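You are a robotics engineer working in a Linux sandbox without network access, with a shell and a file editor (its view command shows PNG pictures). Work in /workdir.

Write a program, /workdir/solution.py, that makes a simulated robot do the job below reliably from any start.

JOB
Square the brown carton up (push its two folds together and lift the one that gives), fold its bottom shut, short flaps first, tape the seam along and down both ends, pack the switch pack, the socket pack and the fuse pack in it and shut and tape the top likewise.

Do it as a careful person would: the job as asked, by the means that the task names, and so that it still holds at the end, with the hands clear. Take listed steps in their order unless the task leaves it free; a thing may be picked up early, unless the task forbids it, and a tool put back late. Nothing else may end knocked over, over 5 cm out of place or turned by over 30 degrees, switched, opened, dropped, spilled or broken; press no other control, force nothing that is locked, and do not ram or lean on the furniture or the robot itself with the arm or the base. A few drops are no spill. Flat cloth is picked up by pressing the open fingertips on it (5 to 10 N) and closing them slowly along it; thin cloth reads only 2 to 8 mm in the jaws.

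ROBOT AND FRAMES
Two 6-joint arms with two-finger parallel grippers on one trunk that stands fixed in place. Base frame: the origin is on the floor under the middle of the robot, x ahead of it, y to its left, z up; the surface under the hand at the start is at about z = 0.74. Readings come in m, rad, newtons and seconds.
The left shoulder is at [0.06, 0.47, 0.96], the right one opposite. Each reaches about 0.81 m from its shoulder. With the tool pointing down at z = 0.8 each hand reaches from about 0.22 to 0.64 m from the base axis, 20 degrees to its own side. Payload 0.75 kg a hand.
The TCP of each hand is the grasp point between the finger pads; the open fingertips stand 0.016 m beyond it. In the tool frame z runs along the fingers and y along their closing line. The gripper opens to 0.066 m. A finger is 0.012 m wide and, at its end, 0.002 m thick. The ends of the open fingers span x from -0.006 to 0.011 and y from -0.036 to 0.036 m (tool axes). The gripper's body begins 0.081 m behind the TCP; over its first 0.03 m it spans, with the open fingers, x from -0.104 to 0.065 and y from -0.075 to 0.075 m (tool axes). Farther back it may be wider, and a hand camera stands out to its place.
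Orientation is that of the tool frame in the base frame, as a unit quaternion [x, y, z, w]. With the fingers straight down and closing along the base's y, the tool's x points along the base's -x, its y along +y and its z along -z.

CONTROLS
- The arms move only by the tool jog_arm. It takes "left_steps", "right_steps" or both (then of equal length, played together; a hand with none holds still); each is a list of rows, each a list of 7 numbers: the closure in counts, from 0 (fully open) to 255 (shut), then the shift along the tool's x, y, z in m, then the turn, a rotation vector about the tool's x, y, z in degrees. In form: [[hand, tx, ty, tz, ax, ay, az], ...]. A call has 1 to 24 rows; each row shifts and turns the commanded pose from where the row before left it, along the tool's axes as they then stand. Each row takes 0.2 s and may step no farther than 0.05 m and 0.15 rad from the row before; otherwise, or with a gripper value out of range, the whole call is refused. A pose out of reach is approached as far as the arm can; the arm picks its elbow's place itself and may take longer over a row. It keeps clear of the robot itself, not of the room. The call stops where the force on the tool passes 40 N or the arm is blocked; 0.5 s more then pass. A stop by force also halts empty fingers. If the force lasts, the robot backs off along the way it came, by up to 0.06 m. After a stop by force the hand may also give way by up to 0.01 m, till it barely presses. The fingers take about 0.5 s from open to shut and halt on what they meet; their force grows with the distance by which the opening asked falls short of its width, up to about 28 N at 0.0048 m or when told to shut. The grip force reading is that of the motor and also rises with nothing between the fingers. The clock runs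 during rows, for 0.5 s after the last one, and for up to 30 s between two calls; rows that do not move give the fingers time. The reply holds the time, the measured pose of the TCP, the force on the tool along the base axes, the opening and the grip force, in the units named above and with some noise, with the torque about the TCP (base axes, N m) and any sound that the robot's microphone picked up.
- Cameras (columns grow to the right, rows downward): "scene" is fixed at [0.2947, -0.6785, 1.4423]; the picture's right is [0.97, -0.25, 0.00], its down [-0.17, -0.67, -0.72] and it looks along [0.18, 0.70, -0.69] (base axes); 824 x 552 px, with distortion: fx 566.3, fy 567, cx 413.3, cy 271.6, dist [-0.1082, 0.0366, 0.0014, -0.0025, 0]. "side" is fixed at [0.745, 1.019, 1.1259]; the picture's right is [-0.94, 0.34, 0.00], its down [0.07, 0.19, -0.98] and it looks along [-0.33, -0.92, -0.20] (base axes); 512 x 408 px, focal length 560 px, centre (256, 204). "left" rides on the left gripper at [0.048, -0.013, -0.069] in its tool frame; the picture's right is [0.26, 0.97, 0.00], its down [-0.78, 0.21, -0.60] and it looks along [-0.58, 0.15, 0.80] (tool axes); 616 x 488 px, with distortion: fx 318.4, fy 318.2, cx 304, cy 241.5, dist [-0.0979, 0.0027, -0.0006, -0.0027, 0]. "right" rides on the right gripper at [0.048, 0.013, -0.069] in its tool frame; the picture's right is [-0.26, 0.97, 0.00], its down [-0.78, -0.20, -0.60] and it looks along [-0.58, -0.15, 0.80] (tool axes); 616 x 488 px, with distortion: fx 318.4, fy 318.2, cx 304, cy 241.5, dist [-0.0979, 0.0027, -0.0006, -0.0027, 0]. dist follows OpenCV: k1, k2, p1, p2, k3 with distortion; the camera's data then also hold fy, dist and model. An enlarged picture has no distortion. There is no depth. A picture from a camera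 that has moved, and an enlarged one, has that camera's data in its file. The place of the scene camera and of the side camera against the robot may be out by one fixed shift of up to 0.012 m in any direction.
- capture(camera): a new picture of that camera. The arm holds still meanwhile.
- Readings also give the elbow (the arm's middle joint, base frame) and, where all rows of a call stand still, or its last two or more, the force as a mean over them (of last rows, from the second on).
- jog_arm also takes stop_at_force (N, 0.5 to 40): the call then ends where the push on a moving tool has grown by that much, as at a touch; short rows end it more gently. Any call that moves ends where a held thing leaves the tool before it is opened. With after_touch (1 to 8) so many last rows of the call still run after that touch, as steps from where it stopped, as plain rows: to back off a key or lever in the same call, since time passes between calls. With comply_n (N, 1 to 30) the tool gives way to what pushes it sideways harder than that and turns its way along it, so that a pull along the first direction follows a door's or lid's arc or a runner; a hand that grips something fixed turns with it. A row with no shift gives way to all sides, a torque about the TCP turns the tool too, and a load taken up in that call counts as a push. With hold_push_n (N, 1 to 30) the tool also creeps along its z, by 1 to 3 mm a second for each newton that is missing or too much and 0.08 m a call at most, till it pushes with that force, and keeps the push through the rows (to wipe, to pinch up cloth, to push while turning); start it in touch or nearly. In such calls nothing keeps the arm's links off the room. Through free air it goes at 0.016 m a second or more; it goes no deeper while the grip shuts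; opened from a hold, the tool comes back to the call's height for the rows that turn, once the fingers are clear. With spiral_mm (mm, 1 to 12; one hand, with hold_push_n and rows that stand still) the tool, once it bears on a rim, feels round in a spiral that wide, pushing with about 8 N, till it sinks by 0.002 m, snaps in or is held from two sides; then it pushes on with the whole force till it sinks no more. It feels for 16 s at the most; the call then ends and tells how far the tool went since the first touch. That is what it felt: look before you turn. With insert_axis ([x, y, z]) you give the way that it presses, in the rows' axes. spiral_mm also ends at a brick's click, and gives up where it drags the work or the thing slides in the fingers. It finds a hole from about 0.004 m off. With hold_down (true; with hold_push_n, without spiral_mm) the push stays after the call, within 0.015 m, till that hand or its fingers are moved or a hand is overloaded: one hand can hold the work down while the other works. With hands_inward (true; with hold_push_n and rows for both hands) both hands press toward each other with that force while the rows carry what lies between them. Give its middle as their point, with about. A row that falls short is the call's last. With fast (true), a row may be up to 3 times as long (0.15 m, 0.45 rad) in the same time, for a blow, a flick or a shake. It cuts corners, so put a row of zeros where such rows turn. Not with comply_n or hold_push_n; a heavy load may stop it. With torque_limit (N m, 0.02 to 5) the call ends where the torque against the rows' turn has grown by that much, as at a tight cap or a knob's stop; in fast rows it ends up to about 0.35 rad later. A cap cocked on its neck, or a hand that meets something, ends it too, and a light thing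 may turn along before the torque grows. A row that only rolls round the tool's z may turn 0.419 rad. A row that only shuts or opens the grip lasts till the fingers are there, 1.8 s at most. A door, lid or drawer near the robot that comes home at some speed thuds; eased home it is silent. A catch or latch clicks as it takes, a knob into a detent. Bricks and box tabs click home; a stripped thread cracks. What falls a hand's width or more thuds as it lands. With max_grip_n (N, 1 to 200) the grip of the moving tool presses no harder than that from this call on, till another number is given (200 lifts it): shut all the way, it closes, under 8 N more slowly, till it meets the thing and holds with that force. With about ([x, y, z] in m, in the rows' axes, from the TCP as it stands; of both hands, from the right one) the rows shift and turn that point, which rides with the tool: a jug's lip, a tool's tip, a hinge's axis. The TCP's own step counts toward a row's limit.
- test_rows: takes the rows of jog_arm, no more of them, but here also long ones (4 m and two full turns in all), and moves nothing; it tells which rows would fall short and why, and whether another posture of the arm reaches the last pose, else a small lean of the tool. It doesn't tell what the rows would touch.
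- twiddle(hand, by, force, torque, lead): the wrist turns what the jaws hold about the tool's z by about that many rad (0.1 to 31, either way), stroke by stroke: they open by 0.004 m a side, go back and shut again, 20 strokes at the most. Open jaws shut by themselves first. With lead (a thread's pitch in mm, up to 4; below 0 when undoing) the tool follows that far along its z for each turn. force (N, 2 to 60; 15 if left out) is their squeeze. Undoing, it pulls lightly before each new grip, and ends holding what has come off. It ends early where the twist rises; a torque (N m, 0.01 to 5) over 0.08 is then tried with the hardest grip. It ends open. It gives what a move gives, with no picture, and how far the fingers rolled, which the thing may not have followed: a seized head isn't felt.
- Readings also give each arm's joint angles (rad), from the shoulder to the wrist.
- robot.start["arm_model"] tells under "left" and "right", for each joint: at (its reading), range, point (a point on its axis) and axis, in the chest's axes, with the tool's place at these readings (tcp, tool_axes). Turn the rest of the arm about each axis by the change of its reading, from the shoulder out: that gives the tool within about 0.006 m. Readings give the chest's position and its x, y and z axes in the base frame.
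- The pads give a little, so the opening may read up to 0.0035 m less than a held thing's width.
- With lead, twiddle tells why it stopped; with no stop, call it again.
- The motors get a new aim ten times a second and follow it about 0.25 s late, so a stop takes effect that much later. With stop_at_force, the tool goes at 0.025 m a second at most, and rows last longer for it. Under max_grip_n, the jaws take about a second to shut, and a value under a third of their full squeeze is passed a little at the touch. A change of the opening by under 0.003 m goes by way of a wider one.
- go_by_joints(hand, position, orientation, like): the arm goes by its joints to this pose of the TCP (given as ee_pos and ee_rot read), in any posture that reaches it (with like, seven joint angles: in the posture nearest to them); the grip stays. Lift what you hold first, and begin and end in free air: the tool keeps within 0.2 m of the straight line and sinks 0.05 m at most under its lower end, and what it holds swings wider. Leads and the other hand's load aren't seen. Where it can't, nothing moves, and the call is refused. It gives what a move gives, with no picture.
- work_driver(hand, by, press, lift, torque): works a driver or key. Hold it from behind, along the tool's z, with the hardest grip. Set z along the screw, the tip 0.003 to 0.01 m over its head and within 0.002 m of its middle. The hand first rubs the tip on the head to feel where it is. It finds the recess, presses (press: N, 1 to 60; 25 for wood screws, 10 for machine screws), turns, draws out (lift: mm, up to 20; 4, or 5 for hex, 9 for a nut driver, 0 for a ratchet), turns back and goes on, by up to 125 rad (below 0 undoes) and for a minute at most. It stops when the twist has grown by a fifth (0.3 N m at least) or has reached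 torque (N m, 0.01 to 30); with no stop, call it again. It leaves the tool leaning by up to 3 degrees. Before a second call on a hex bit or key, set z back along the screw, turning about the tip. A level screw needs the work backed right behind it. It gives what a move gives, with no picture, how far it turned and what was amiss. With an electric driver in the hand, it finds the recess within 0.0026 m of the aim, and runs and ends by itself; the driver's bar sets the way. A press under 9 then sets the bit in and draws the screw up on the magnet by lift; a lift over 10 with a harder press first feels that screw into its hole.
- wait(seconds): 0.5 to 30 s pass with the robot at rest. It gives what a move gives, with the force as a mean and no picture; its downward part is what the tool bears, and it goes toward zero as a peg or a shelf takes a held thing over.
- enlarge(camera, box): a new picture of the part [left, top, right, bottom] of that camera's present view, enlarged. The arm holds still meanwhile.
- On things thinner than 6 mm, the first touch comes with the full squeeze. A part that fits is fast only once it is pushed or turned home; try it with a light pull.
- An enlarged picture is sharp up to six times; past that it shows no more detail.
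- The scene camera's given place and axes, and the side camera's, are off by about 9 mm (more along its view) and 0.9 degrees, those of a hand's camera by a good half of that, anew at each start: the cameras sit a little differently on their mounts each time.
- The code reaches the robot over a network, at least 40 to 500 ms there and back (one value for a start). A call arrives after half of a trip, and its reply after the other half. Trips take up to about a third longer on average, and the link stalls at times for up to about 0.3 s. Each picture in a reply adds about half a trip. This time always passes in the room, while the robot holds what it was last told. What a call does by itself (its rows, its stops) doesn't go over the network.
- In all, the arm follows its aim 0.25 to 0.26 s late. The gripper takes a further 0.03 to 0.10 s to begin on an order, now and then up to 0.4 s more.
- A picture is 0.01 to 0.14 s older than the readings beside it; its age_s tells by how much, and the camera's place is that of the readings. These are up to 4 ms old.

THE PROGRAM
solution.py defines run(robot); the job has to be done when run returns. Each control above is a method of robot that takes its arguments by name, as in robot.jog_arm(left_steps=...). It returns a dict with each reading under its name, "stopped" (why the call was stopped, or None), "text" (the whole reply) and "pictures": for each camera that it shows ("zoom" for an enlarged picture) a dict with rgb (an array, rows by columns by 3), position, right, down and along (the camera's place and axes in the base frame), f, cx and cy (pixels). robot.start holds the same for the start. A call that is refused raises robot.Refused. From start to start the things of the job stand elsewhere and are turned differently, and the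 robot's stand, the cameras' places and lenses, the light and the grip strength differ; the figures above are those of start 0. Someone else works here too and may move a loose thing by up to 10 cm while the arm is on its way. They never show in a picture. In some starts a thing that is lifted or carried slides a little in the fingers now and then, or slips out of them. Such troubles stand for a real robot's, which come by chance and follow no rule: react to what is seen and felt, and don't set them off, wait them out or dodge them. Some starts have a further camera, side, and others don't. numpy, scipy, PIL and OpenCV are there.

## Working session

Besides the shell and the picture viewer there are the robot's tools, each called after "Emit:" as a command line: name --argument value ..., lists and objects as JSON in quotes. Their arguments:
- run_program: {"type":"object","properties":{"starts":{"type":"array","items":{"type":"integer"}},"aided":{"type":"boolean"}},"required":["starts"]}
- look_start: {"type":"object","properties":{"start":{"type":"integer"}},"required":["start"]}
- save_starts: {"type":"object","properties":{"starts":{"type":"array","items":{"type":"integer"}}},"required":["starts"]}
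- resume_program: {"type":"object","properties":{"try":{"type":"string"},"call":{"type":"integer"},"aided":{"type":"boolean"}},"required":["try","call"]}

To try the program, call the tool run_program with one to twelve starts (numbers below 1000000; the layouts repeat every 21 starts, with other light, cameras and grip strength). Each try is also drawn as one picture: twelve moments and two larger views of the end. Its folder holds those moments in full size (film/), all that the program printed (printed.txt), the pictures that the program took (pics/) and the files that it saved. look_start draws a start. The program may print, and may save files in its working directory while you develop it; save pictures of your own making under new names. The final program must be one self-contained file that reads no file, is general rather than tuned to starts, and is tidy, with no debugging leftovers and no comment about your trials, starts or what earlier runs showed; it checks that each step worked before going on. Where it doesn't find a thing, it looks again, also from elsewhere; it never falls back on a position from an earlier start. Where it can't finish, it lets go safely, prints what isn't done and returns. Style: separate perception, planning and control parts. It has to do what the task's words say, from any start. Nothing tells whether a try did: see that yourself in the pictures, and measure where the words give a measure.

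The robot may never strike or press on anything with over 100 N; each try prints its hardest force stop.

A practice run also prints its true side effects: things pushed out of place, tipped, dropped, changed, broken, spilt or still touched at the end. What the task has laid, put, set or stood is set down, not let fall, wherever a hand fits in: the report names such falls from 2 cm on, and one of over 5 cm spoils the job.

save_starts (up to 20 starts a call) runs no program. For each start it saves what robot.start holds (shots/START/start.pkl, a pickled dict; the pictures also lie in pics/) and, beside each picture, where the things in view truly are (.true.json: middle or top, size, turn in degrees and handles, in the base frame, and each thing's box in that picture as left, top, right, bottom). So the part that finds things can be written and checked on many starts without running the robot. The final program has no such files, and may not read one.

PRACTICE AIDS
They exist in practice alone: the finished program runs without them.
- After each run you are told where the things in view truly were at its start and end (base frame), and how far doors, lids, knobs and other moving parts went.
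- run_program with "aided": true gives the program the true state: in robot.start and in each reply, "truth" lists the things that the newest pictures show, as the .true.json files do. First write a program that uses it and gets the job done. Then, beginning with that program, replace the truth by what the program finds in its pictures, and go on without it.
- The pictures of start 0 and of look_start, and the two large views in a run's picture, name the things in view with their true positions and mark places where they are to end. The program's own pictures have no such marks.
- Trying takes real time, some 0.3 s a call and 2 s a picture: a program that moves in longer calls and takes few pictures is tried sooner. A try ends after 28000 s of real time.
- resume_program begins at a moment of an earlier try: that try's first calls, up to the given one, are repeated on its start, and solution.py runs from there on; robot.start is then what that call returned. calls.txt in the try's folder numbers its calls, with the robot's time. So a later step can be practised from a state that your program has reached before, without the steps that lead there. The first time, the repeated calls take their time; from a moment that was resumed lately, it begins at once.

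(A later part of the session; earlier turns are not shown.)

View /workdir/v/m12.png

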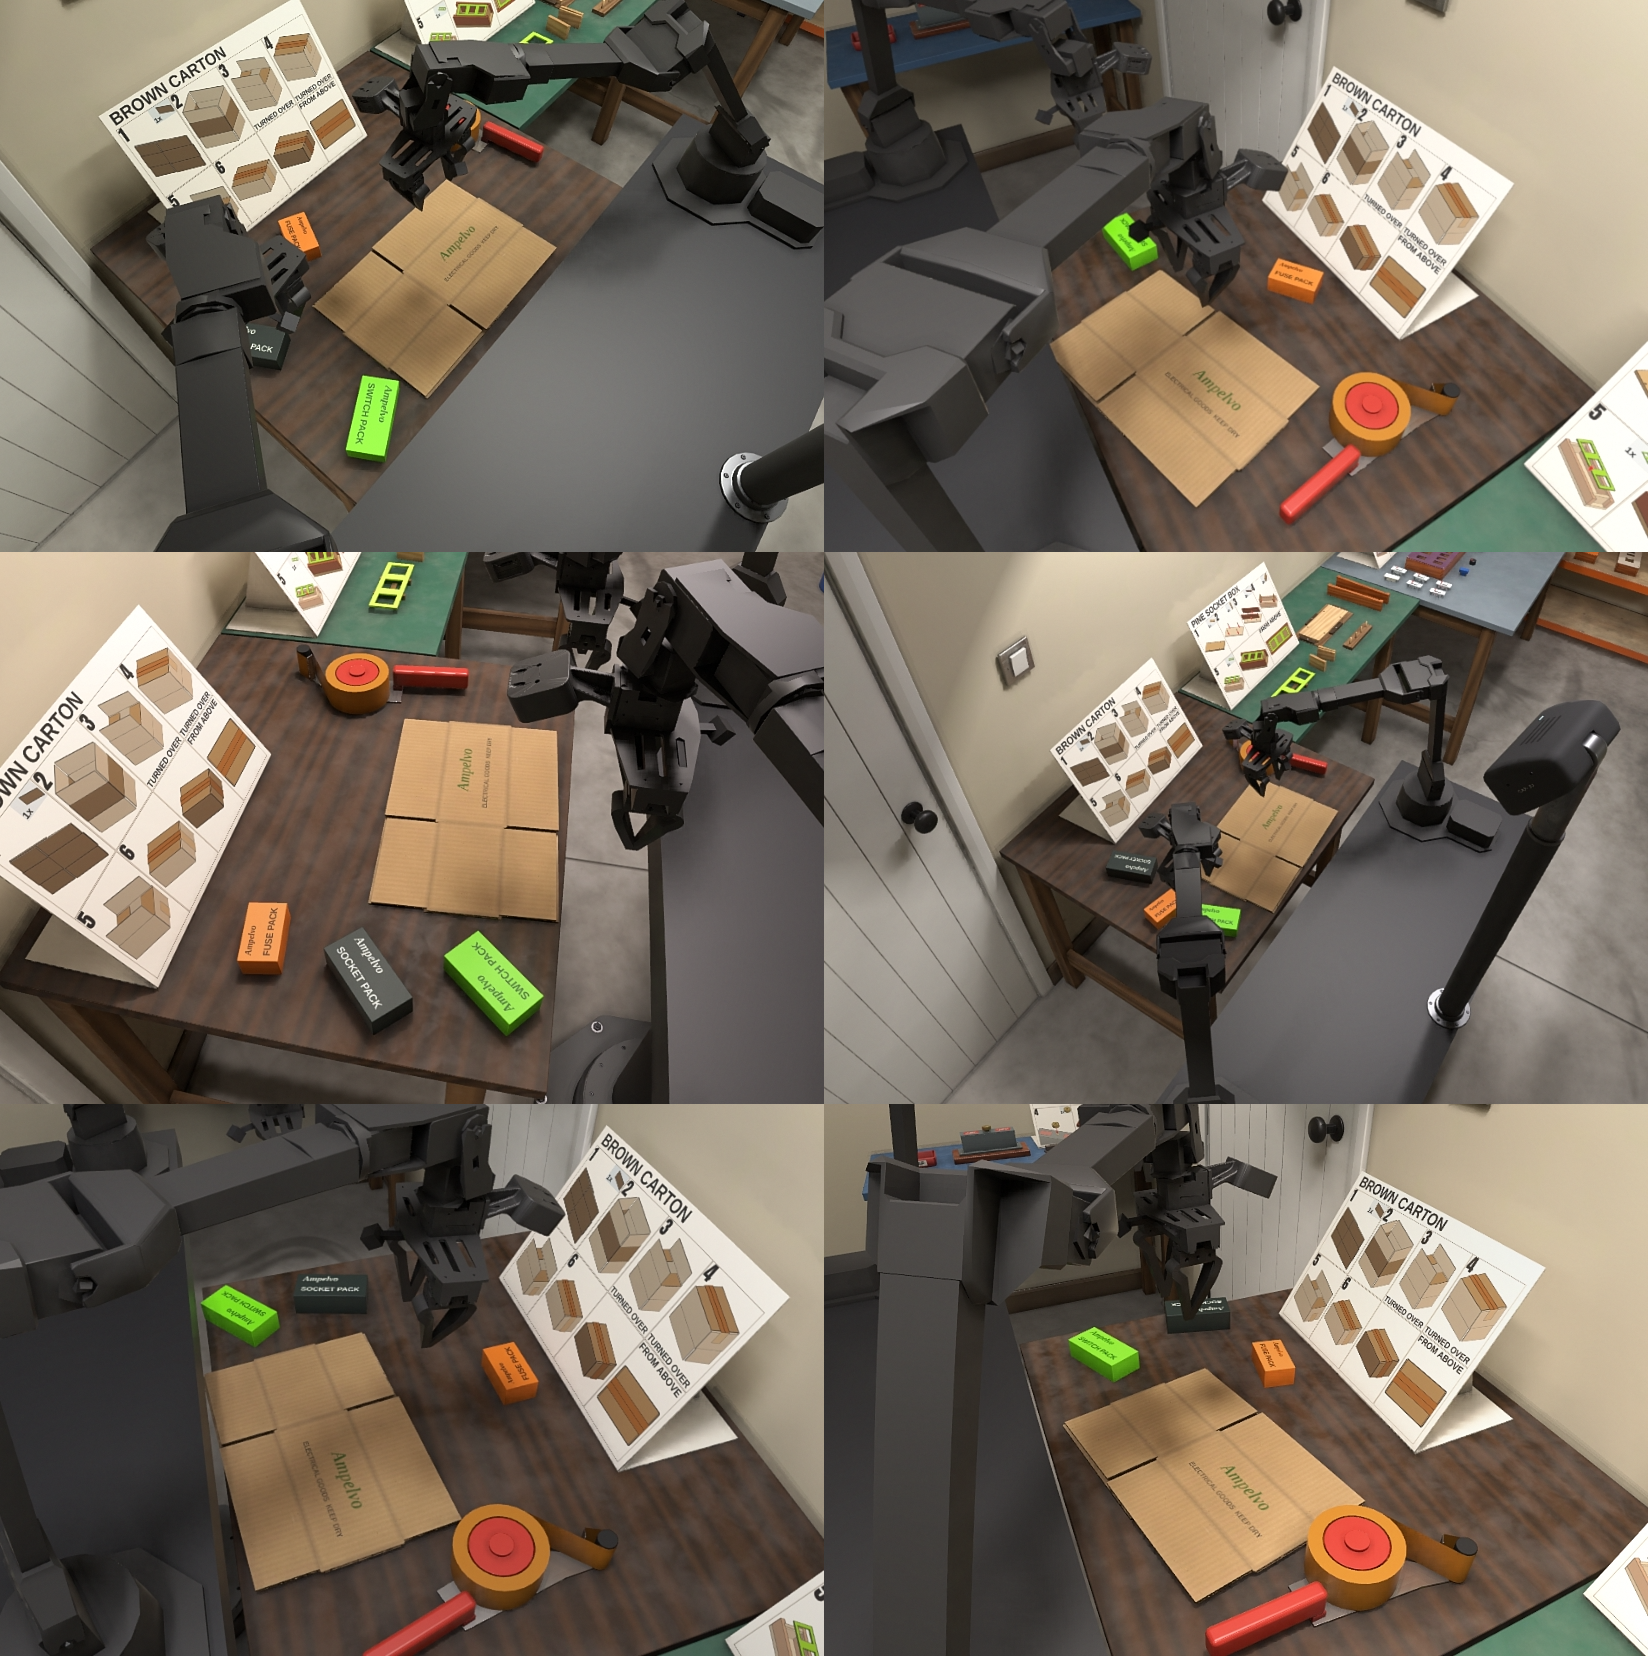

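```bash
cd /workdir; python3 -c "
import json,pickle,glob,numpy as np
for i in (12,):
    T={}
    for f in glob.glob(f'shots/{i}/pics/*.true.json'):
        d=json.load(open(f))
        for t in d['things']: T[t['name']]=t
    for t in T.values(): print(t)
"
```

```text
{'name': 'brown carton', 'centre': [0.345, 0.039, 0.742], 'size': [0.22, 0.101, 0.004], 'yaw': -90.0, 'tilt': 0, 'foot_top_z': [0.74, 0.743], 'box': [-14, -41, 168, 128]}
{'name': 'switch pack', 'centre': [0.257, 0.225, 0.757], 'size': [0.115, 0.056, 0.034], 'yaw': 121.0, 'tilt': 0, 'foot_top_z': [0.74, 0.774], 'box': [157, -89, 322, 36]}
{'name': 'brown carton inside', 'top': [0.3, 0.039, 0.818], 'size': [0.208, 0.138], 'yaw': -90.0}
{'name': 'socket pack', 'centre': [0.49, 0.264, 0.759], 'size': [0.115, 0.056, 0.038], 'yaw': -150.0, 'tilt': 0, 'foot_top_z': [0.74, 0.778], 'box': [202, 163, 286, 270]}
{'name': 'fuse pack', 'centre': [0.582, 0.066, 0.757], 'size': [0.085, 0.05, 0.034], 'yaw': 154.0, 'tilt': 0, 'foot_top_z': [0.74, 0.774]}
{'name': 'brown carton back wall', 'centre': [0.344, -0.111, 0.751], 'moves': 'turns', 'axis': [-1.0, 0.0, 0.0], 'pivot': [0.344, -0.221, 0.749], 'now': 178.0, 'shut_open': [90.0, 0.0], 'box': [-99, -56, 49, 122]}
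{'name': 'brown carton left wall', 'centre': [0.345, 0.074, 0.748], 'moves': 'turns', 'axis': [-1.0, 0.0, 0.0], 'pivot': [0.344, -0.001, 0.749], 'now': 2.0, 'shut_open': [90.0, 0.0], 'box': [-14, -38, 167, 125]}
{'name': 'brown carton front top flap', 'centre': [0.433, 0.039, 0.742], 'handles': [[0.463, 0.038, 0.742]], 'moves': 'turns', 'axis': [0.0, -1.0, 0.0], 'pivot': [0.395, 0.039, 0.742], 'now': 0.0, 'shut_open': [90.0, 0.0], 'box': [9, 78, 156, 170]}
{'name': 'brown carton back top flap', 'centre': [0.433, -0.111, 0.751], 'handles': [[0.463, -0.111, 0.751]], 'moves': 'turns', 'axis': [0.0, 1.0, 0.0], 'pivot': [0.395, -0.111, 0.751], 'now': 0.0, 'shut_open': [90.0, 0.0], 'box': [-108, 39, 38, 174]}
{'name': 'brown carton left top flap', 'centre': [0.43, 0.074, 0.748], 'handles': [[0.459, 0.074, 0.748]], 'moves': 'turns', 'axis': [0.0, 1.0, -0.03], 'pivot': [0.391, 0.074, 0.748], 'now': 0.0, 'shut_open': [90.0, 0.0], 'box': [12, 75, 155, 170]}
{'name': 'brown carton front bottom flap', 'centre': [0.256, 0.039, 0.742], 'handles': [[0.226, 0.075, 0.742]], 'moves': 'turns', 'axis': [0.0, 1.0, 0.0], 'pivot': [0.294, 0.039, 0.742], 'now': 0.0, 'shut_open': [90.0, 0.0], 'box': [-23, -119, 175, 35]}
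{'name': 'brown carton back bottom flap', 'centre': [0.255, -0.111, 0.751], 'handles': [[0.225, -0.146, 0.751]], 'moves': 'turns', 'axis': [0.0, -1.0, 0.0], 'pivot': [0.293, -0.111, 0.751], 'now': 0.0, 'shut_open': [90.0, 0.0], 'box': [-68, -79, 39, 34]}
{'name': 'brown carton left bottom flap', 'centre': [0.26, 0.074, 0.748], 'handles': [[0.23, 0.05, 0.749]], 'moves': 'turns', 'axis': [0.0, -1.0, 0.03], 'pivot': [0.298, 0.074, 0.748], 'now': 0.0, 'shut_open': [90.0, 0.0], 'box': [-21, -119, 174, 38]}
{'name': 'red tape gun', 'centre': [0.509, -0.348, 0.769], 'size': [0.307, 0.125, 0.058], 'yaw': 5.0, 'tilt': 0, 'foot_top_z': [0.74, 0.798], 'handles': [[0.417, -0.373, 0.769]], 'box': [-110, 170, -104, 197]}
{'name': 'carton leaflet', 'centre': [0.774, -0.005, 0.873], 'size': [0.42, 0.193, 0.265], 'yaw': -90.0, 'tilt': 0, 'foot_top_z': [0.74, 1.005], 'box': [-102, 284, 206, 540]}
```

```bash
cd /workdir; cat > solution.py <<'EOF'
def run(robot):
    print(robot.start.keys())
    for box in ([0,20,340,330],[0,100,170,250],[130,30,300,160],[80,170,280,330],[220,90,330,210],[340,70,480,180]):
        r=robot.enlarge(camera="scene",box=box)
        print(r['text'], {k:(v['rgb'].shape) for k,v in r['pictures'].items()})
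    r=robot.capture(camera="right")
    print(r['text'], r.keys())
EOF
```

```text
(no output)
```

Emit:
run_program --starts '[6]' --aided true

```text
start 6: the program ran to its end; ended at 4 s after 7 calls; force stops 0; side effects: none; picture: runs/002_start6/film.png
truly, at the start (base frame, m): brown carton middle [0.482, 0.026, 0.742], turned -111.0 degrees; switch pack middle [0.36, 0.249, 0.757], turned 145.0 degrees; brown carton inside top [0.441, 0.042, 0.818], turned -111.0 degrees; socket pack middle [0.512, 0.232, 0.759], turned -3.0 degrees; fuse pack middle [0.684, 0.21, 0.757], turned -39.0 degrees; brown carton back bottom flap middle [0.346, -0.083, 0.751], turned to 0.0 degrees (shut 90.0, open 0.0); brown carton right bottom flap middle [0.337, -0.117, 0.744], turned to -0.0 degrees (shut 90.0, open 0.0); brown carton back wall middle [0.429, -0.114, 0.751], turned to 178.0 degrees (shut 90.0, open 0.0); brown carton front bottom flap middle [0.399, 0.057, 0.742], turned to 0.0 degrees (shut 90.0, open 0.0); brown carton right wall middle [0.417, -0.148, 0.744], turned to 2.0 degrees (shut 90.0, open 0.0); brown carton left bottom flap middle [0.415, 0.089, 0.748], turned to 0.0 degrees (shut 90.0, open 0.0); brown carton left wall middle [0.495, 0.059, 0.748], turned to 2.0 degrees (shut 90.0, open 0.0); brown carton back top flap middle [0.512, -0.146, 0.751], turned to 0.0 degrees (shut 90.0, open 0.0); brown carton right top flap middle [0.496, -0.177, 0.744], turned to -0.0 degrees (shut 90.0, open 0.0); brown carton front top flap middle [0.565, -0.006, 0.742], turned to 0.0 degrees (shut 90.0, open 0.0); brown carton left top flap middle [0.574, 0.029, 0.748], turned to 0.0 degrees (shut 90.0, open 0.0)
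truly, at the end (base frame, m): brown carton middle [0.482, 0.026, 0.742], turned -111.0 degrees; switch pack middle [0.36, 0.249, 0.757], turned 145.0 degrees; brown carton inside top [0.441, 0.042, 0.818], turned -111.0 degrees; socket pack middle [0.512, 0.232, 0.759], turned -3.0 degrees; fuse pack middle [0.684, 0.21, 0.757], turned -39.0 degrees; brown carton back bottom flap middle [0.346, -0.083, 0.751], turned to 0.0 degrees (shut 90.0, open 0.0); brown carton right bottom flap middle [0.337, -0.117, 0.744], turned to -0.0 degrees (shut 90.0, open 0.0); brown carton back wall middle [0.429, -0.114, 0.751], turned to 178.0 degrees (shut 90.0, open 0.0); brown carton front bottom flap middle [0.399, 0.057, 0.742], turned to 0.0 degrees (shut 90.0, open 0.0); brown carton right wall middle [0.417, -0.148, 0.744], turned to 2.0 degrees (shut 90.0, open 0.0); brown carton left bottom flap middle [0.415, 0.089, 0.748], turned to 0.0 degrees (shut 90.0, open 0.0); brown carton left wall middle [0.495, 0.059, 0.748], turned to 2.0 degrees (shut 90.0, open 0.0); brown carton back top flap middle [0.512, -0.146, 0.751], turned to 0.0 degrees (shut 90.0, open 0.0); brown carton right top flap middle [0.496, -0.177, 0.744], turned to -0.0 degrees (shut 90.0, open 0.0); brown carton front top flap middle [0.565, -0.006, 0.742], turned to 0.0 degrees (shut 90.0, open 0.0); brown carton left top flap middle [0.574, 0.029, 0.748], turned to 0.0 degrees (shut 90.0, open 0.0)
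truly, parts that move: brown carton back bottom flap turns from 90 (shut) to 0 (open) degrees: 0 at the start, 0 to 0 on the way, 0 at the end; brown carton right bottom flap turns from 90 (shut) to 0 (open) degrees: -0 at the start, -0 to -0 on the way, -0 at the end; brown carton back wall turns from 90 (shut) to 0 (open) degrees: 178 at the start, 178 to 178 on the way, 178 at the end; brown carton front bottom flap turns from 90 (shut) to 0 (open) degrees: 0 at the start, 0 to 0 on the way, 0 at the end; brown carton right wall turns from 90 (shut) to 0 (open) degrees: 2 at the start, 2 to 2 on the way, 2 at the end; brown carton left bottom flap turns from 90 (shut) to 0 (open) degrees: 0 at the start, 0 to 0 on the way, 0 at the end; brown carton left wall turns from 90 (shut) to 0 (open) degrees: 2 at the start, 2 to 2 on the way, 2 at the end; brown carton back top flap turns from 90 (shut) to 0 (open) degrees: 0 at the start, 0 to 0 on the way, 0 at the end
dict_keys(['stopped', 'text', 'time', 'left_ee_pos', 'left_ee_rot', 'left_contact_force', 'left_ft_torque', 'left_grip_width', 'left_finger_force', 'left_joint angles', 'left_elbow', 'right_ee_pos', 'right_ee_rot', 'right_contact_force', 'right_ft_torque', 'right_grip_width', 'right_finger_force', 'right_joint angles', 'right_elbow', 'chest position', 'chest axes', 'truth', 'pictures', 'arm_model'])
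1.68 times; it has an f, cx and cy of its own {'zoom': (549, 824, 3)}
3.47 times; it has an f, cx and cy of its own {'zoom': (549, 824, 3)}
3.97 times; it has an f, cx and cy of its own {'zoom': (549, 824, 3)}
3.34 times; it has an f, cx and cy of its own {'zoom': (549, 824, 3)}
4.46 times; it has an f, cx and cy of its own {'zoom': (549, 824, 3)}
4.88 times; it has an f, cx and cy of its own {'zoom': (549, 824, 3)}
taken dict_keys(['stopped', 'text', 'taken', 'truth', 'pictures'])
```

```bash
cd /workdir; ls -R runs/002_start6; cat runs/002_start6/calls.txt; python3 -c "
from PIL import Image
import glob
fs=sorted(glob.glob('runs/002_start6/pics/*zoom*.png'))
im=Image.new('RGB',(824*2,549*3))
for i,f in enumerate(fs[:6]): im.paste(Image.open(f),((i%2)*824,(i//2)*549))
im.save('v/a.png')
"
```

```text
runs/002_start6:
calls.txt
film
film.png
pics
printed.txt
solution.py

runs/002_start6/film:
00_0s.png
01_0s.png
02_0s.png
03_0s.png
04_0s.png
05_0s.png
06_4s.png
07_4s.png
08_4s.png
09_4s.png
10_4s.png
11_4s.png

runs/002_start6/pics:
000_left.json
000_left.png
000_right.json
000_right.png
000_scene.json
000_scene.png
000_side.json
000_side.png
001_zoom.json
001_zoom.png
002_zoom.json
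002_zoom.png
003_zoom.json
003_zoom.png
004_zoom.json
004_zoom.png
005_zoom.json
005_zoom.png
006_zoom.json
006_zoom.png
007_right.json
007_right.png
1 0.3 s enlarge
2 0.9 s enlarge
3 1.5 s enlarge
4 2.1 s enlarge
5 2.7 s enlarge
6 3.3 s enlarge
7 4.0 s capture
```

View /workdir/v/a.png

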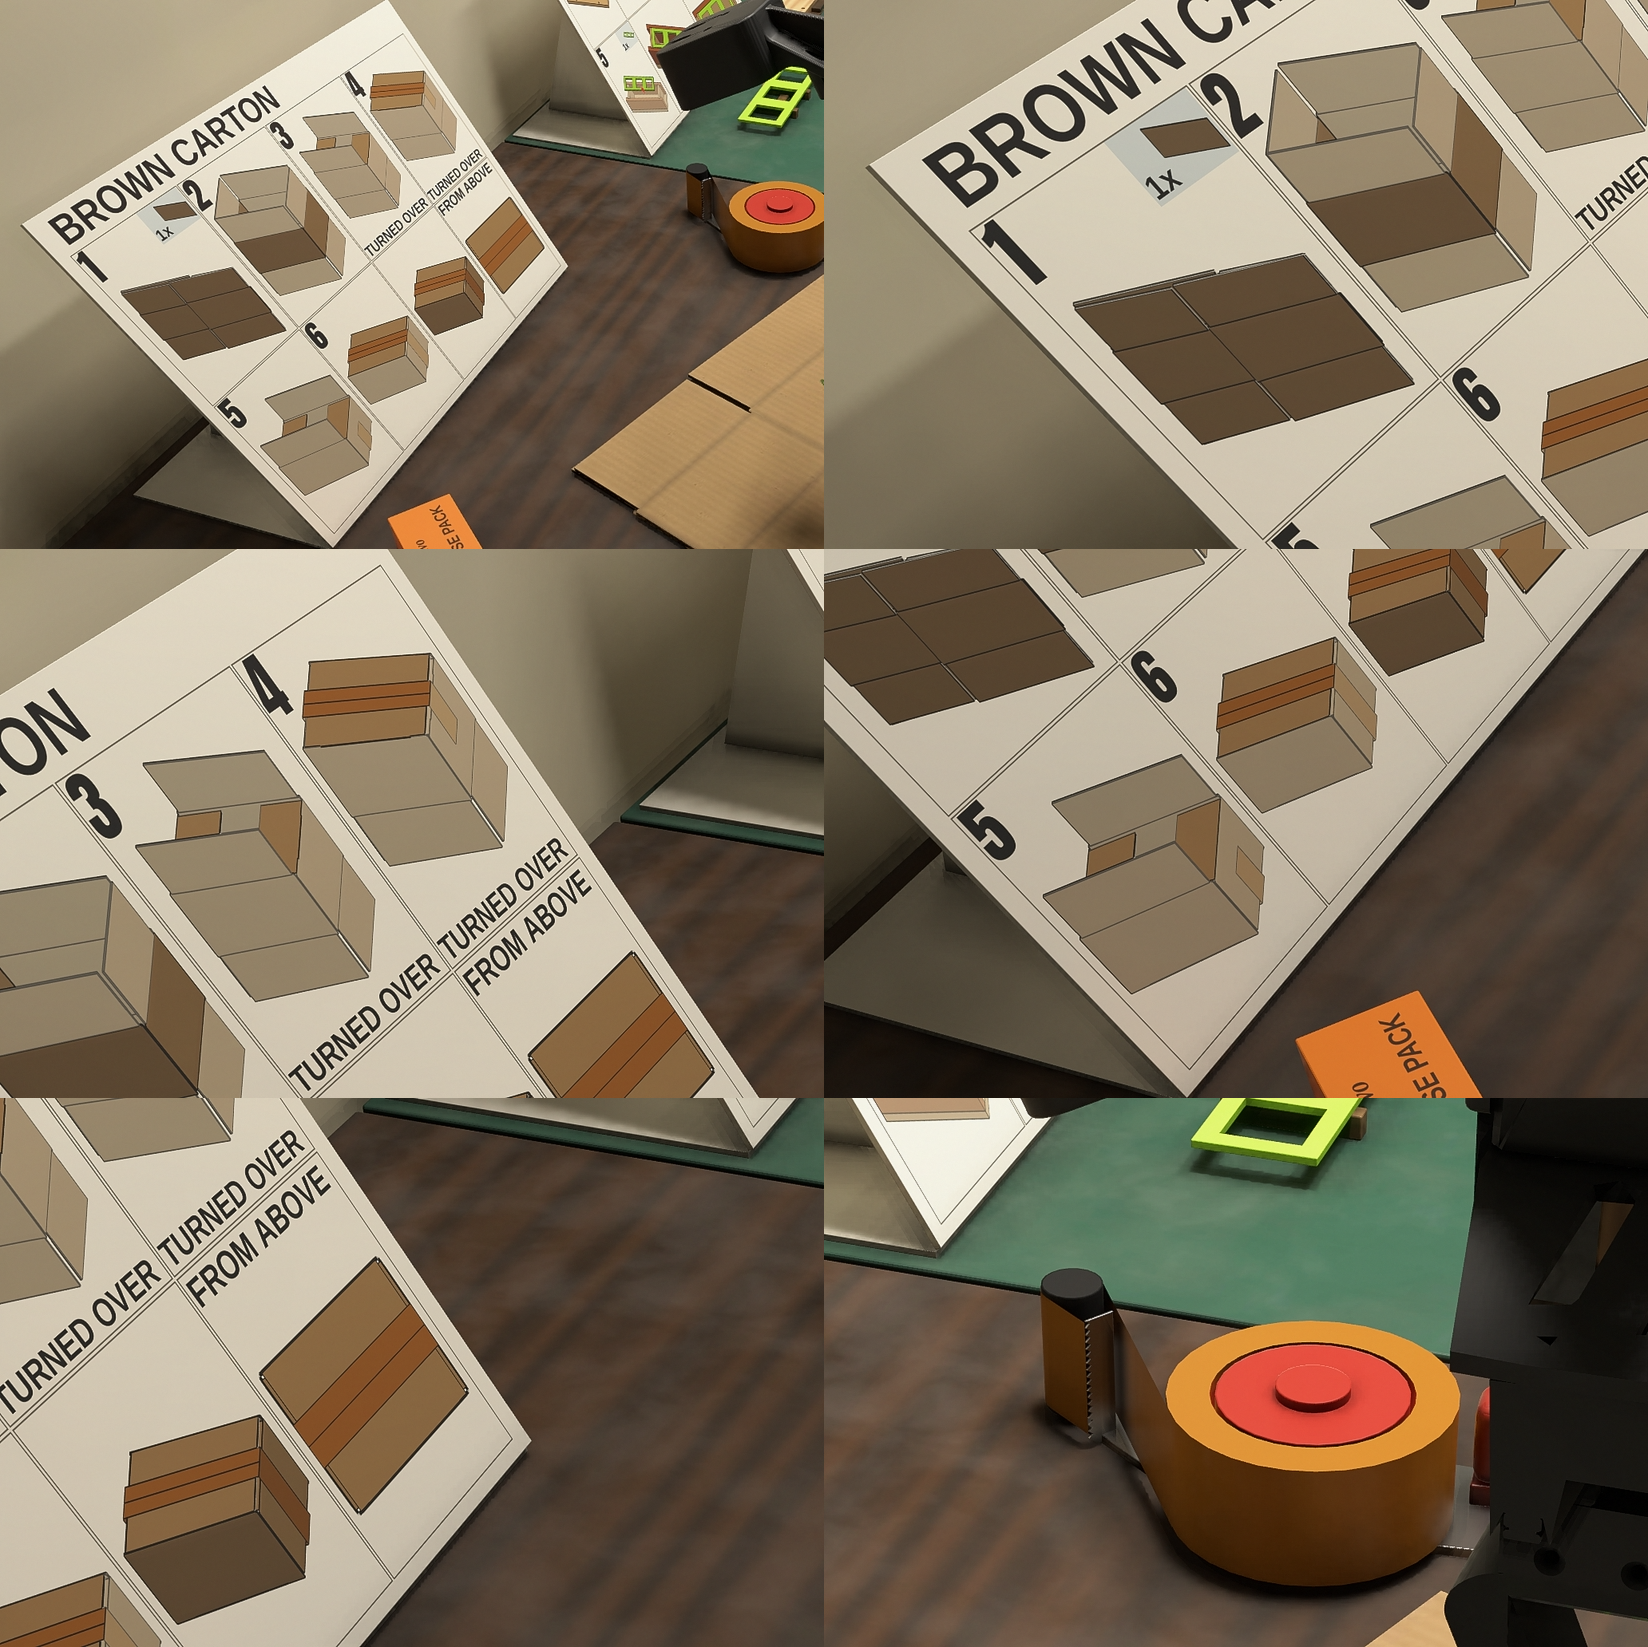

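View /workdir/runs/002_start6/film.png

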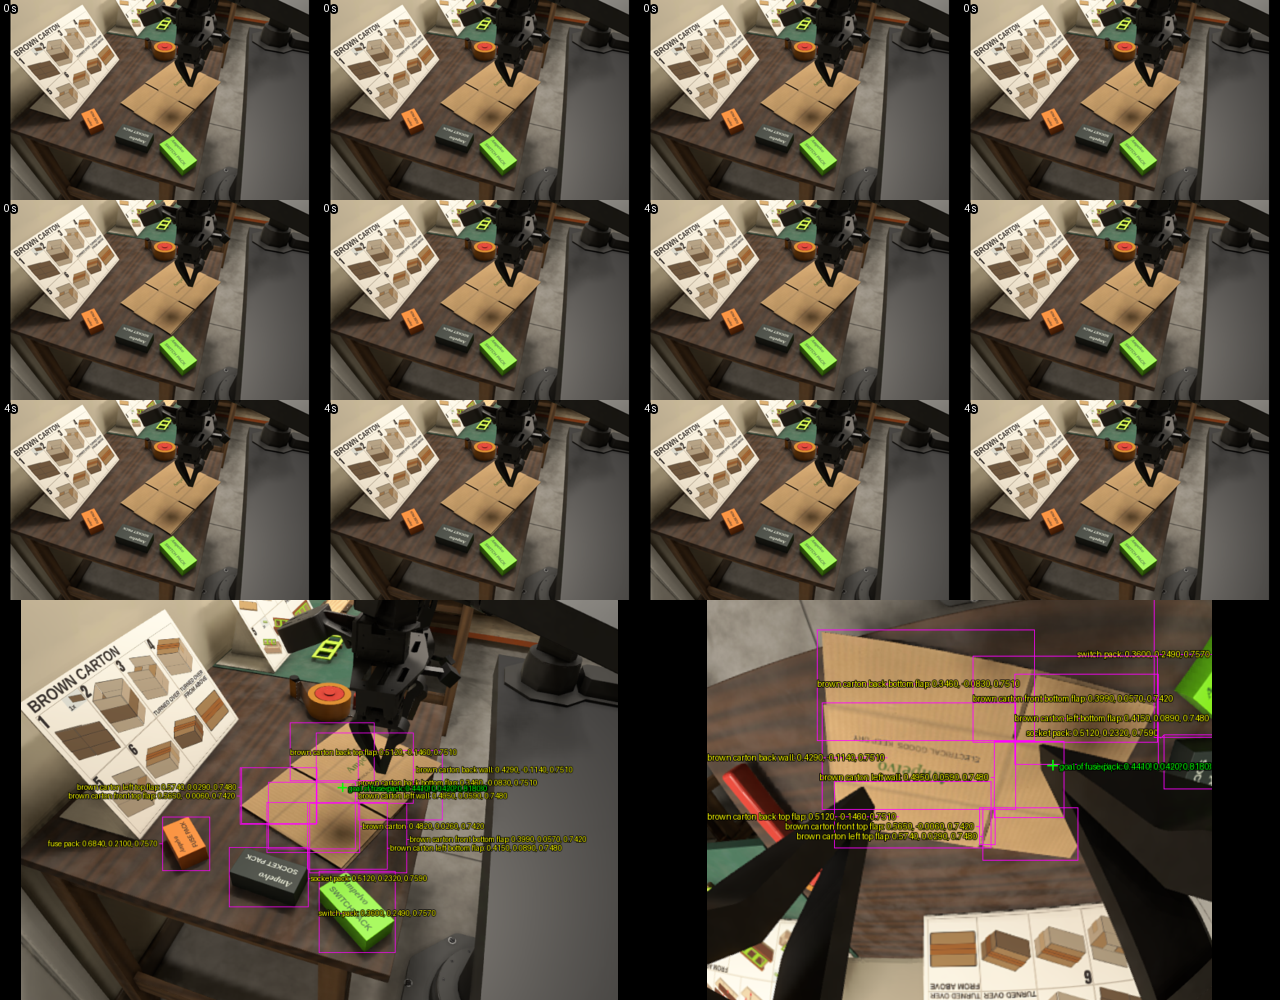

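```bash
cd /workdir; python3 -c "
from PIL import Image
print(Image.open('runs/002_start6/film/00_0s.png').size, Image.open('runs/002_start6/film.png').size)"
```

```text
(640, 400) (1280, 1000)
```

```bash
cd /workdir; mkdir -p dev
cat > dev/lib.py <<'EOF'
import numpy as np, math, pickle
from scipy.spatial.transform import Rotation as Rot
np.set_printoptions(precision=4, suppress=True, linewidth=160)
A=lambda *v: np.array(v[0] if len(v)==1 else v, float)
def rx(d): return Rot.from_euler('x',d,degrees=True).as_matrix()
def ry(d): return Rot.from_euler('y',d,degrees=True).as_matrix()
def rz(d): return Rot.from_euler('z',d,degrees=True).as_matrix()
DOWN=np.diag([-1.,1.,-1.])
def unit(v): v=A(v); return v/np.linalg.norm(v)
def frame(z,y):
    z=unit(z); y=A(y); y=unit(y-z*(y@z)); return np.column_stack([np.cross(y,z),y,z])
def rotvec(R): return Rot.from_matrix(R).as_rotvec()
def expm(v): return Rot.from_rotvec(v).as_matrix()
H=('left','right')
class Rig:
    def __init__(s,robot):
        s.r=robot; s.last=robot.start; s.truth={}; s.note(robot.start)
        s.cmd={h:s.pose(h) for h in H}
        s.grip={h:int(round(255*(1-min(1,s.last[h+'_grip_width']/0.066)))) for h in H}
        s.n=0
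    def note(s,r):
        if 'left_ee_pos' in r: s.last=r
        t=r.get('truth')
        if t:
            for x in (t['things'] if isinstance(t,dict) else t): s.truth[x['name'].replace('brown carton ','')]=x
    def pose(s,h): return A(s.last[h+'_ee_pos']),Rot.from_quat(s.last[h+'_ee_rot']).as_matrix()
    def force(s,h): return A(s.last[h+'_contact_force'])
    def path(s,way,step=0.03,turn=0.12,hold=0,**kw):
        """way: {hand:[(p,R,grip)...]} equal lengths"""
        rows={h:[] for h in way}; poses={h:[] for h in way}
        cur={h:s.cmd[h]+(s.grip[h],) for h in way}
        for k in range(len(next(iter(way.values())))):
            n=1; tg={}
            for h in way:
                w=way[h][k]; p0,R0,g0=cur[h]
                p=p0 if w[0] is None else A(w[0]); R=R0 if len(w)<2 or w[1] is None else w[1]; g=g0 if len(w)<3 or w[2] is None else w[2]
                tg[h]=(p,R,g)
                n=max(n,math.ceil(np.linalg.norm(p-p0)/step-1e-9),math.ceil(np.linalg.norm(rotvec(R0.T@R))/turn-1e-9))
            for h in way:
                p0,R0,g0=cur[h]; p,R,g=tg[h]; rv=rotvec(R0.T@R); Rp=R0
                for i in range(1,n+1):
                    Ri=R0@expm(rv*i/n)
                    rows[h].append([int(g)]+list(map(float,Rp.T@(p-p0)/n))+list(map(float,np.degrees(rv/n))))
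                    poses[h].append((p0+(p-p0)*i/n,Ri,g)); Rp=Ri
                cur[h]=tg[h]
        for h in way:
            for i in range(hold): rows[h].append([rows[h][-1][0],0,0,0,0,0,0]); poses[h].append(poses[h][-1])
        N=len(next(iter(rows.values())))
        for a in range(0,N,24):
            r=s.r.jog_arm(**{h+'_steps':rows[h][a:a+24] for h in way},**kw); s.note(r); s.n+=1
            for h in way:
                p,R,g=poses[h][min(N,a+24)-1]; s.cmd[h]=(p,R); s.grip[h]=g
            if r['stopped']:
                print('  STOP',r['stopped'])
                for h in way: s.cmd[h]=s.pose(h)
                break
        return r
    def go(s,h,p=None,R=None,g=None,**kw): return s.path({h:[(p,R,g)]},**kw)
    def both(s,l,r,**kw): return s.path({'left':[l],'right':[r]},**kw)
    def show(s,h,tag=''):
        p,R=s.pose(h); pc,Rc=s.cmd[h]
        print(f"[{s.n}] {tag} {h[0]} p{p} e{np.round((p-pc)*1000,1)} er{np.round(np.degrees(rotvec(R@Rc.T)),1)} F{s.force(h)} w{s.last[h+'_grip_width']} g{s.last[h+'_finger_force']}")
    def cap(s,c):
        r=s.r.capture(camera=c); s.note(r); s.n+=1; return r['pictures'][c]
    def zoom(s,c,box):
        r=s.r.enlarge(camera=c,box=[int(b) for b in box]); s.note(r); s.n+=1; return r['pictures']['zoom']
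    def zoom_at(s,c,P,half):
        cam=s.r.start['pictures'][c] if c in s.r.start.get('pictures',{}) else s.cap(c)
        d=A(P)-cam['position']; z=d@cam['along']; u=cam['cx']+cam['f']*(d@cam['right'])/z; v=cam['cy']+cam['f']*(d@cam['down'])/z
        hh,ww=cam['rgb'].shape[:2]; a=half*cam['f']/z; b=a*hh/ww
        return s.zoom(c,[max(0,u-a),max(0,v-b),min(ww,u+a),min(hh,v+b)])
    def angles(s):
        return ' '.join(f"{''.join(w[0] for w in k.split())}={v['now']:.0f}" for k,v in sorted(s.truth.items()) if 'now' in v)
    def carton(s):
        t=s.truth['brown carton']; return f"c{t['centre']} yaw{t['yaw']} tilt{t['tilt']} "+s.angles()
EOF
cat > dev/mk.sh <<'EOF'
#!/bin/bash
cd /workdir; cat dev/lib.py "$@" > solution.py; python3 -m py_compile solution.py
EOF
chmod +x dev/mk.sh
cat > dev/mont.py <<'EOF'
import sys,glob
from PIL import Image, ImageDraw
# mont.py run pattern cols width [start:end]
run=sorted(glob.glob(f'/workdir/runs/{sys.argv[1]}*'))[-1] if sys.argv[1]!='last' else sorted(glob.glob('/workdir/runs/*'),key=lambda s:int(s.split('/')[-1].split('_')[0]))[-1]
fs=sorted(sum([glob.glob(f'{run}/pics/*{p}*.png') for p in sys.argv[2].split(',')],[]))
cols=int(sys.argv[3]); w=int(sys.argv[4])
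if len(sys.argv)>5:
    if ':' in sys.argv[5]: fs=fs[slice(*[int(x) if x else None for x in sys.argv[5].split(':')])]
    else: fs=[fs[int(i)] for i in sys.argv[5].split(',')]
ims=[Image.open(f) for f in fs]
ims=[i.resize((w,int(i.height*w/i.width)),Image.LANCZOS) for i in ims]
h=max(i.height for i in ims)
out=Image.new('RGB',(w*cols,h*((len(ims)+cols-1)//cols)))
for k,(i,f) in enumerate(zip(ims,fs)):
    ImageDraw.Draw(i).text((3,3),f.split('/')[-1][:-4],fill=(255,255,0)); out.paste(i,((k%cols)*w,(k//cols)*h))
out.save('/workdir/v/a.png'); print(run,len(fs),out.size)
EOF
cat > dev/e1.py <<'EOF'
def run(robot):
    import os; print(os.getcwd(), os.listdir('.'))
    g=Rig(robot)
    for i in range(3):
        r=g.go('right',hold=1); g.show('right','still')
    print(r['text'], r.keys(), list(r['pictures']))
    g.both(([0.35,0.3,1.05],DOWN),([0.35,-0.3,1.0],DOWN)); g.show('right'); g.show('left')
    g.go('right',hold=2); g.show('right','still')
    G=g.truth['red tape gun']; print(G); c=A(G['centre']); c[2]=0
    for d,R in (([0,0,0.95],ry(35)@DOWN),([0.06,0,0.88],ry(35)@DOWN),([0.06,0.12,0.88],rz(-90)@ry(0)@DOWN),([0.05,-0.1,0.86],rz(90)@DOWN),([-0.1,0,0.85],DOWN)):
        g.go('right',c+d,R); g.show('right'); g.cap('right'); print(g.truth['red tape gun'])
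    g.zoom_at('scene',g.pose('right')[0]+[0,0,0.05],0.25)
    g.go('left',[0.45,0.3,0.95],DOWN); g.zoom_at('side',[0.45,0.3,1.05],0.2)
    g.go('left',[0.45,0.3,0.95],rz(-20)@DOWN,255); g.zoom_at('side',[0.45,0.3,1.05],0.2); g.show('left')
    g.go('left',[0.45,0.3,0.95],rz(70)@DOWN,255); g.zoom_at('side',[0.45,0.3,1.05],0.2); g.cap('left')
    g.go('left',[0.45,0.3,0.95],rz(70)@DOWN,0); g.zoom_at('side',[0.45,0.3,1.05],0.2)
EOF
dev/mk.sh dev/e1.py
```

```text
(no output)
```

Emit:
run_program --starts '[3]' --aided true

```text
start 3: the program ran to its end; ended at 29 s after 26 calls; force stops 0; side effects: none; picture: runs/003_start3/film.png
truly, at the start (base frame, m): brown carton middle [0.441, -0.016, 0.742], turned -81.0 degrees; switch pack middle [0.394, 0.199, 0.757], turned -23.0 degrees; brown carton inside top [0.397, -0.023, 0.818], turned -81.0 degrees; socket pack middle [0.609, 0.167, 0.759], turned -26.0 degrees; fuse pack middle [0.633, -0.07, 0.757], turned 108.0 degrees; brown carton left bottom flap middle [0.352, 0.006, 0.748], turned to 0.0 degrees (shut 90.0, open 0.0); brown carton back bottom flap middle [0.376, -0.178, 0.751], turned to 0.0 degrees (shut 90.0, open 0.0); brown carton left wall middle [0.436, 0.019, 0.748], turned to 2.0 degrees (shut 90.0, open 0.0); brown carton front bottom flap middle [0.353, -0.03, 0.742], turned to 0.0 degrees (shut 90.0, open 0.0); brown carton right bottom flap middle [0.386, -0.212, 0.744], turned to -0.0 degrees (shut 90.0, open 0.0); brown carton back wall middle [0.464, -0.164, 0.751], turned to 178.0 degrees (shut 90.0, open 0.0); brown carton left top flap middle [0.52, 0.032, 0.748], turned to 0.0 degrees (shut 90.0, open 0.0); brown carton right wall middle [0.47, -0.199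, 0.744], turned to 2.0 degrees (shut 90.0, open 0.0); brown carton front top flap middle [0.529, -0.002, 0.742], turned to 0.0 degrees (shut 90.0, open 0.0); brown carton back top flap middle [0.552, -0.151, 0.751], turned to 0.0 degrees (shut 90.0, open 0.0); red tape gun middle [0.43, -0.377, 0.769], turned -2.0 degrees
truly, at the end (base frame, m): brown carton middle [0.441, -0.016, 0.742], turned -81.0 degrees; switch pack middle [0.394, 0.199, 0.757], turned -23.0 degrees; brown carton inside top [0.397, -0.023, 0.818], turned -81.0 degrees; socket pack middle [0.609, 0.167, 0.759], turned -26.0 degrees; fuse pack middle [0.633, -0.07, 0.757], turned 108.0 degrees; red tape gun middle [0.43, -0.377, 0.769], turned -2.0 degrees; brown carton right wall middle [0.47, -0.199, 0.744], turned to 2.0 degrees (shut 90.0, open 0.0); brown carton right bottom flap middle [0.386, -0.212, 0.744], turned to -0.0 degrees (shut 90.0, open 0.0); brown carton right top flap middle [0.553, -0.186, 0.744], turned to -0.0 degrees (shut 90.0, open 0.0); brown carton back wall middle [0.464, -0.164, 0.751], turned to 178.0 degrees (shut 90.0, open 0.0); brown carton back bottom flap middle [0.376, -0.178, 0.751], turned to 0.0 degrees (shut 90.0, open 0.0); brown carton back top flap middle [0.552, -0.151, 0.751], turned to 0.0 degrees (shut 90.0, open 0.0); brown carton left top flap middle [0.52, 0.032, 0.748], turned to 0.0 degrees (shut 90.0, open 0.0); brown carton left wall middle [0.436, 0.019, 0.748], turned to 2.0 degrees (shut 90.0, open 0.0); brown carton front bottom flap middle [0.353, -0.03, 0.742], turned to 0.0 degrees (shut 90.0, open 0.0); brown carton left bottom flap middle [0.352, 0.006, 0.748], turned to 0.0 degrees (shut 90.0, open 0.0)
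truly, parts that move: brown carton left bottom flap turns from 90 (shut) to 0 (open) degrees: 0 at the start, 0 to 0 on the way, 0 at the end; brown carton back bottom flap turns from 90 (shut) to 0 (open) degrees: 0 at the start, 0 to 0 on the way, 0 at the end; brown carton left wall turns from 90 (shut) to 0 (open) degrees: 2 at the start, 2 to 2 on the way, 2 at the end; brown carton front bottom flap turns from 90 (shut) to 0 (open) degrees: 0 at the start, 0 to 0 on the way, 0 at the end; brown carton right bottom flap turns from 90 (shut) to 0 (open) degrees: -0 at the start, -0 to -0 on the way, -0 at the end; brown carton back wall turns from 90 (shut) to 0 (open) degrees: 178 at the start, 178 to 178 on the way, 178 at the end; brown carton left top flap turns from 90 (shut) to 0 (open) degrees: 0 at the start, 0 to 0 on the way, 0 at the end; brown carton right wall turns from 90 (shut) to 0 (open) degrees: 2 at the start, 2 to 2 on the way, 2 at the end
[0.0, 0.0, 1.0]] dict_keys(['stopped', 'text', 'time', 'left_ee_pos', 'left_ee_rot', 'left_contact_force', 'left_mean force', 'left_ft_torque', 'left_grip_width', 'left_finger_force', 'left_joint angles', 'left_elbow', 'right_ee_pos', 'right_ee_rot', 'right_contact_force', 'right_mean force', 'right_ft_torque', 'right_grip_width', 'right_finger_force', 'right_joint angles', 'right_elbow', "right joints allow a turn about the tool's z of", 'chest position', 'chest axes', 'truth', 'pictures']) []
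[4]  r p[ 0.3495 -0.2985  0.9978] e[-0.5  1.5 -2.2] er[ 0.3  0.6 -0. ] F[7.4 5.3 1.1] w0.066 g0.1
[4]  l p[0.3499 0.2992 1.0478] e[-0.1 -0.8 -2.2] er[-0.3  0.2 -0. ] F[ 6.4 -5.2  3.2] w0.066 g0.1
[5] still r p[ 0.3492 -0.2986  0.9973] e[-0.8  1.4 -2.7] er[ 0.3  0.7 -0. ] F[6.6 4.1 1.8] w0.066 g0.2
{'name': 'red tape gun', 'centre': [0.43, -0.377, 0.769], 'size': [0.307, 0.125, 0.058], 'yaw': -2.0, 'tilt': 0, 'foot_top_z': [0.74, 0.798], 'handles': [[0.336, -0.391, 0.769]]}
[6]  r p[ 0.4254 -0.3752  0.948 ] e[-4.6  1.8 -2. ] er[ 0.7  0.  -0.5] F[-10.   -1.2  -0.9] w0.066 g0.1
{'name': 'red tape gun', 'centre': [0.43, -0.377, 0.769], 'size': [0.307, 0.125, 0.058], 'yaw': -2.0, 'tilt': 0, 'foot_top_z': [0.74, 0.798], 'handles': [[0.336, -0.391, 0.769]]}
[8]  r p[ 0.4882 -0.369   0.8778] e[-1.8  8.  -2.2] er[ 0.7  0.6 -0.2] F[-15.4  -2.1   0.2] w0.066 g0.0
{'name': 'red tape gun', 'centre': [0.43, -0.377, 0.769], 'size': [0.307, 0.125, 0.058], 'yaw': -2.0, 'tilt': 0, 'foot_top_z': [0.74, 0.798], 'handles': [[0.336, -0.391, 0.769]]}
[10]  r p[ 0.4903 -0.2565  0.8718] e[ 0.3  0.5 -8.2] er[0.5 1.3 0.4] F[ 8.6  3.9 -1.2] w0.066 g0.1
{'name': 'red tape gun', 'centre': [0.43, -0.377, 0.769], 'size': [0.307, 0.125, 0.058], 'yaw': -2.0, 'tilt': 0, 'foot_top_z': [0.74, 0.798], 'handles': [[0.336, -0.391, 0.769]]}
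[13]  r p[ 0.484  -0.3409  0.8649] e[  4.  136.1   4.9] er[  2.   -0.1 110.4] F[ 4.7  2.2 -2.6] w0.066 g0.0
{'name': 'red tape gun', 'centre': [0.43, -0.377, 0.769], 'size': [0.307, 0.125, 0.058], 'yaw': -2.0, 'tilt': 0, 'foot_top_z': [0.74, 0.798], 'handles': [[0.336, -0.391, 0.769]]}
[15]  r p[ 0.4853 -0.344   0.865 ] e[155.3  33.   15. ] er[  -1.1    2.6 -160.5] F[ 9.2  2.4 -1.4] w0.066 g0.0
{'name': 'red tape gun', 'centre': [0.43, -0.377, 0.769], 'size': [0.307, 0.125, 0.058], 'yaw': -2.0, 'tilt': 0, 'foot_top_z': [0.74, 0.798], 'handles': [[0.336, -0.391, 0.769]]}
[21]  l p[0.4464 0.2985 0.9479] e[-3.6 -1.5 -2.1] er[-0.5  0.4  0.3] F[-5.5  1.7 -0.7] w0.0001 g19.9
```

```bash
cd /workdir; head -c 2500 runs/003_start3/printed.txt; python3 dev/mont.py last zoom,right,left 3 600 2:
```

```text
/workdir/runs/003_start3 ['.link', 'solution.py', 'printed.txt', 'pics']
[1] still r p[ 0.2618 -0.1212  1.0687] e[-0.1  0.5  0.1] er[0.2 0.  0.1] F[2.8 4.9 3.2] w0.066 g0.0
[2] still r p[ 0.2618 -0.1213  1.0686] e[-0.1  0.4  0. ] er[0.2 0.  0.1] F[2.6 4.7 2.8] w0.066 g0.1
[3] still r p[ 0.2618 -0.1213  1.0685] e[-0.1  0.4 -0.1] er[0.2 0.  0.1] F[2.7 4.2 3.1] w0.066 g0.0
time: 3.2
left_ee_pos: [0.3132, 0.1652, 1.0451]
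left_ee_rot: [0.002, 1.0, 0.009, -0.008]
left_contact_force: [-1.4, 1.3, -1.6]
left_mean force: [-1.59, 1.76, -1.15]
left_ft_torque: [-0.03, -0.1, 0.02]
left_grip_width: 0.066
left_finger_force: 0.1
left_joint angles: [0.878, 0.141, 0.0, 1.443, 0.002, 1.581, 0.873]
left_elbow: [0.1251, 0.3927, 1.249]
right_ee_pos: [0.2618, -0.1213, 1.0685]
right_ee_rot: [-0.003, 1.0, -0.008, -0.006]
right_contact_force: [2.7, 4.2, 3.1]
right_mean force: [2.4, 4.37, 2.58]
right_ft_torque: [-0.12, 0.04, -0.04]
right_grip_width: 0.066
right_finger_force: 0.0
right_joint angles: [1.045, 0.164, 0.0, 1.333, 0.003, 1.663, 1.04]
right_elbow: [0.115, -0.3775, 1.2484]
right joints allow a turn about the tool's z of: [1.92, -4.014]
chest position: [-0.0001, 0.0, 0.9601]
chest axes: [[1.0, 0.0, 0.0], [0.0, 1.0, 0.0], [0.0, 0.0, 1.0]] dict_keys(['stopped', 'text', 'time', 'left_ee_pos', 'left_ee_rot', 'left_contact_force', 'left_mean force', 'left_ft_torque', 'left_grip_width', 'left_finger_force', 'left_joint angles', 'left_elbow', 'right_ee_pos', 'right_ee_rot', 'right_contact_force', 'right_mean force', 'right_ft_torque', 'right_grip_width', 'right_finger_force', 'right_joint angles', 'right_elbow', "right joints allow a turn about the tool's z of", 'chest position', 'chest axes', 'truth', 'pictures']) []
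[4]  r p[ 0.3495 -0.2985  0.9978] e[-0.5  1.5 -2.2] er[ 0.3  0.6 -0. ] F[7.4 5.3 1.1] w0.066 g0.1
[4]  l p[0.3499 0.2992 1.0478] e[-0.1 -0.8 -2.2] er[-0.3  0.2 -0. ] F[ 6.4 -5.2  3.2] w0.066 g0.1
[5] still r p[ 0.3492 -0.2986  0.9973] e[-0.8  1.4 -2.7] er[ 0.3  0.7 -0. ] F[6.6 4.1 1.8] w0.066 g0.2
{'name': 'red tape gun', 'centre': [0.43, -0.377, 0.769], 'size': [0.307, 0.125, 0.058], 'yaw': -2.0, 'tilt': 0, 'foot_top_z': [0.74, 0.798], 'handles': [[0.336, -0.391, 0.769]]}
[6]  r p[ 0.4254 -0.3752  0.948 ] e[-4.6  1.8 -2. ] er[ 0.7  0.  -0.5] F[-10.   -1.2  -0.9] w0.066 g0.1
{'name': 'red tape gun', 'centre': [0.43, -0.377, 0.769], 'size': [0.307, 0.125, 0.058], 'yaw': -2.0, 'tilt': 0, 'foot_top_z': [0.74, 0.798], 'handles': [[0.336, -0.391, 0.769]]}
[8]  r p[ 0.4882 -/workdir/runs/003_start3 11 (1800, 1912)
```

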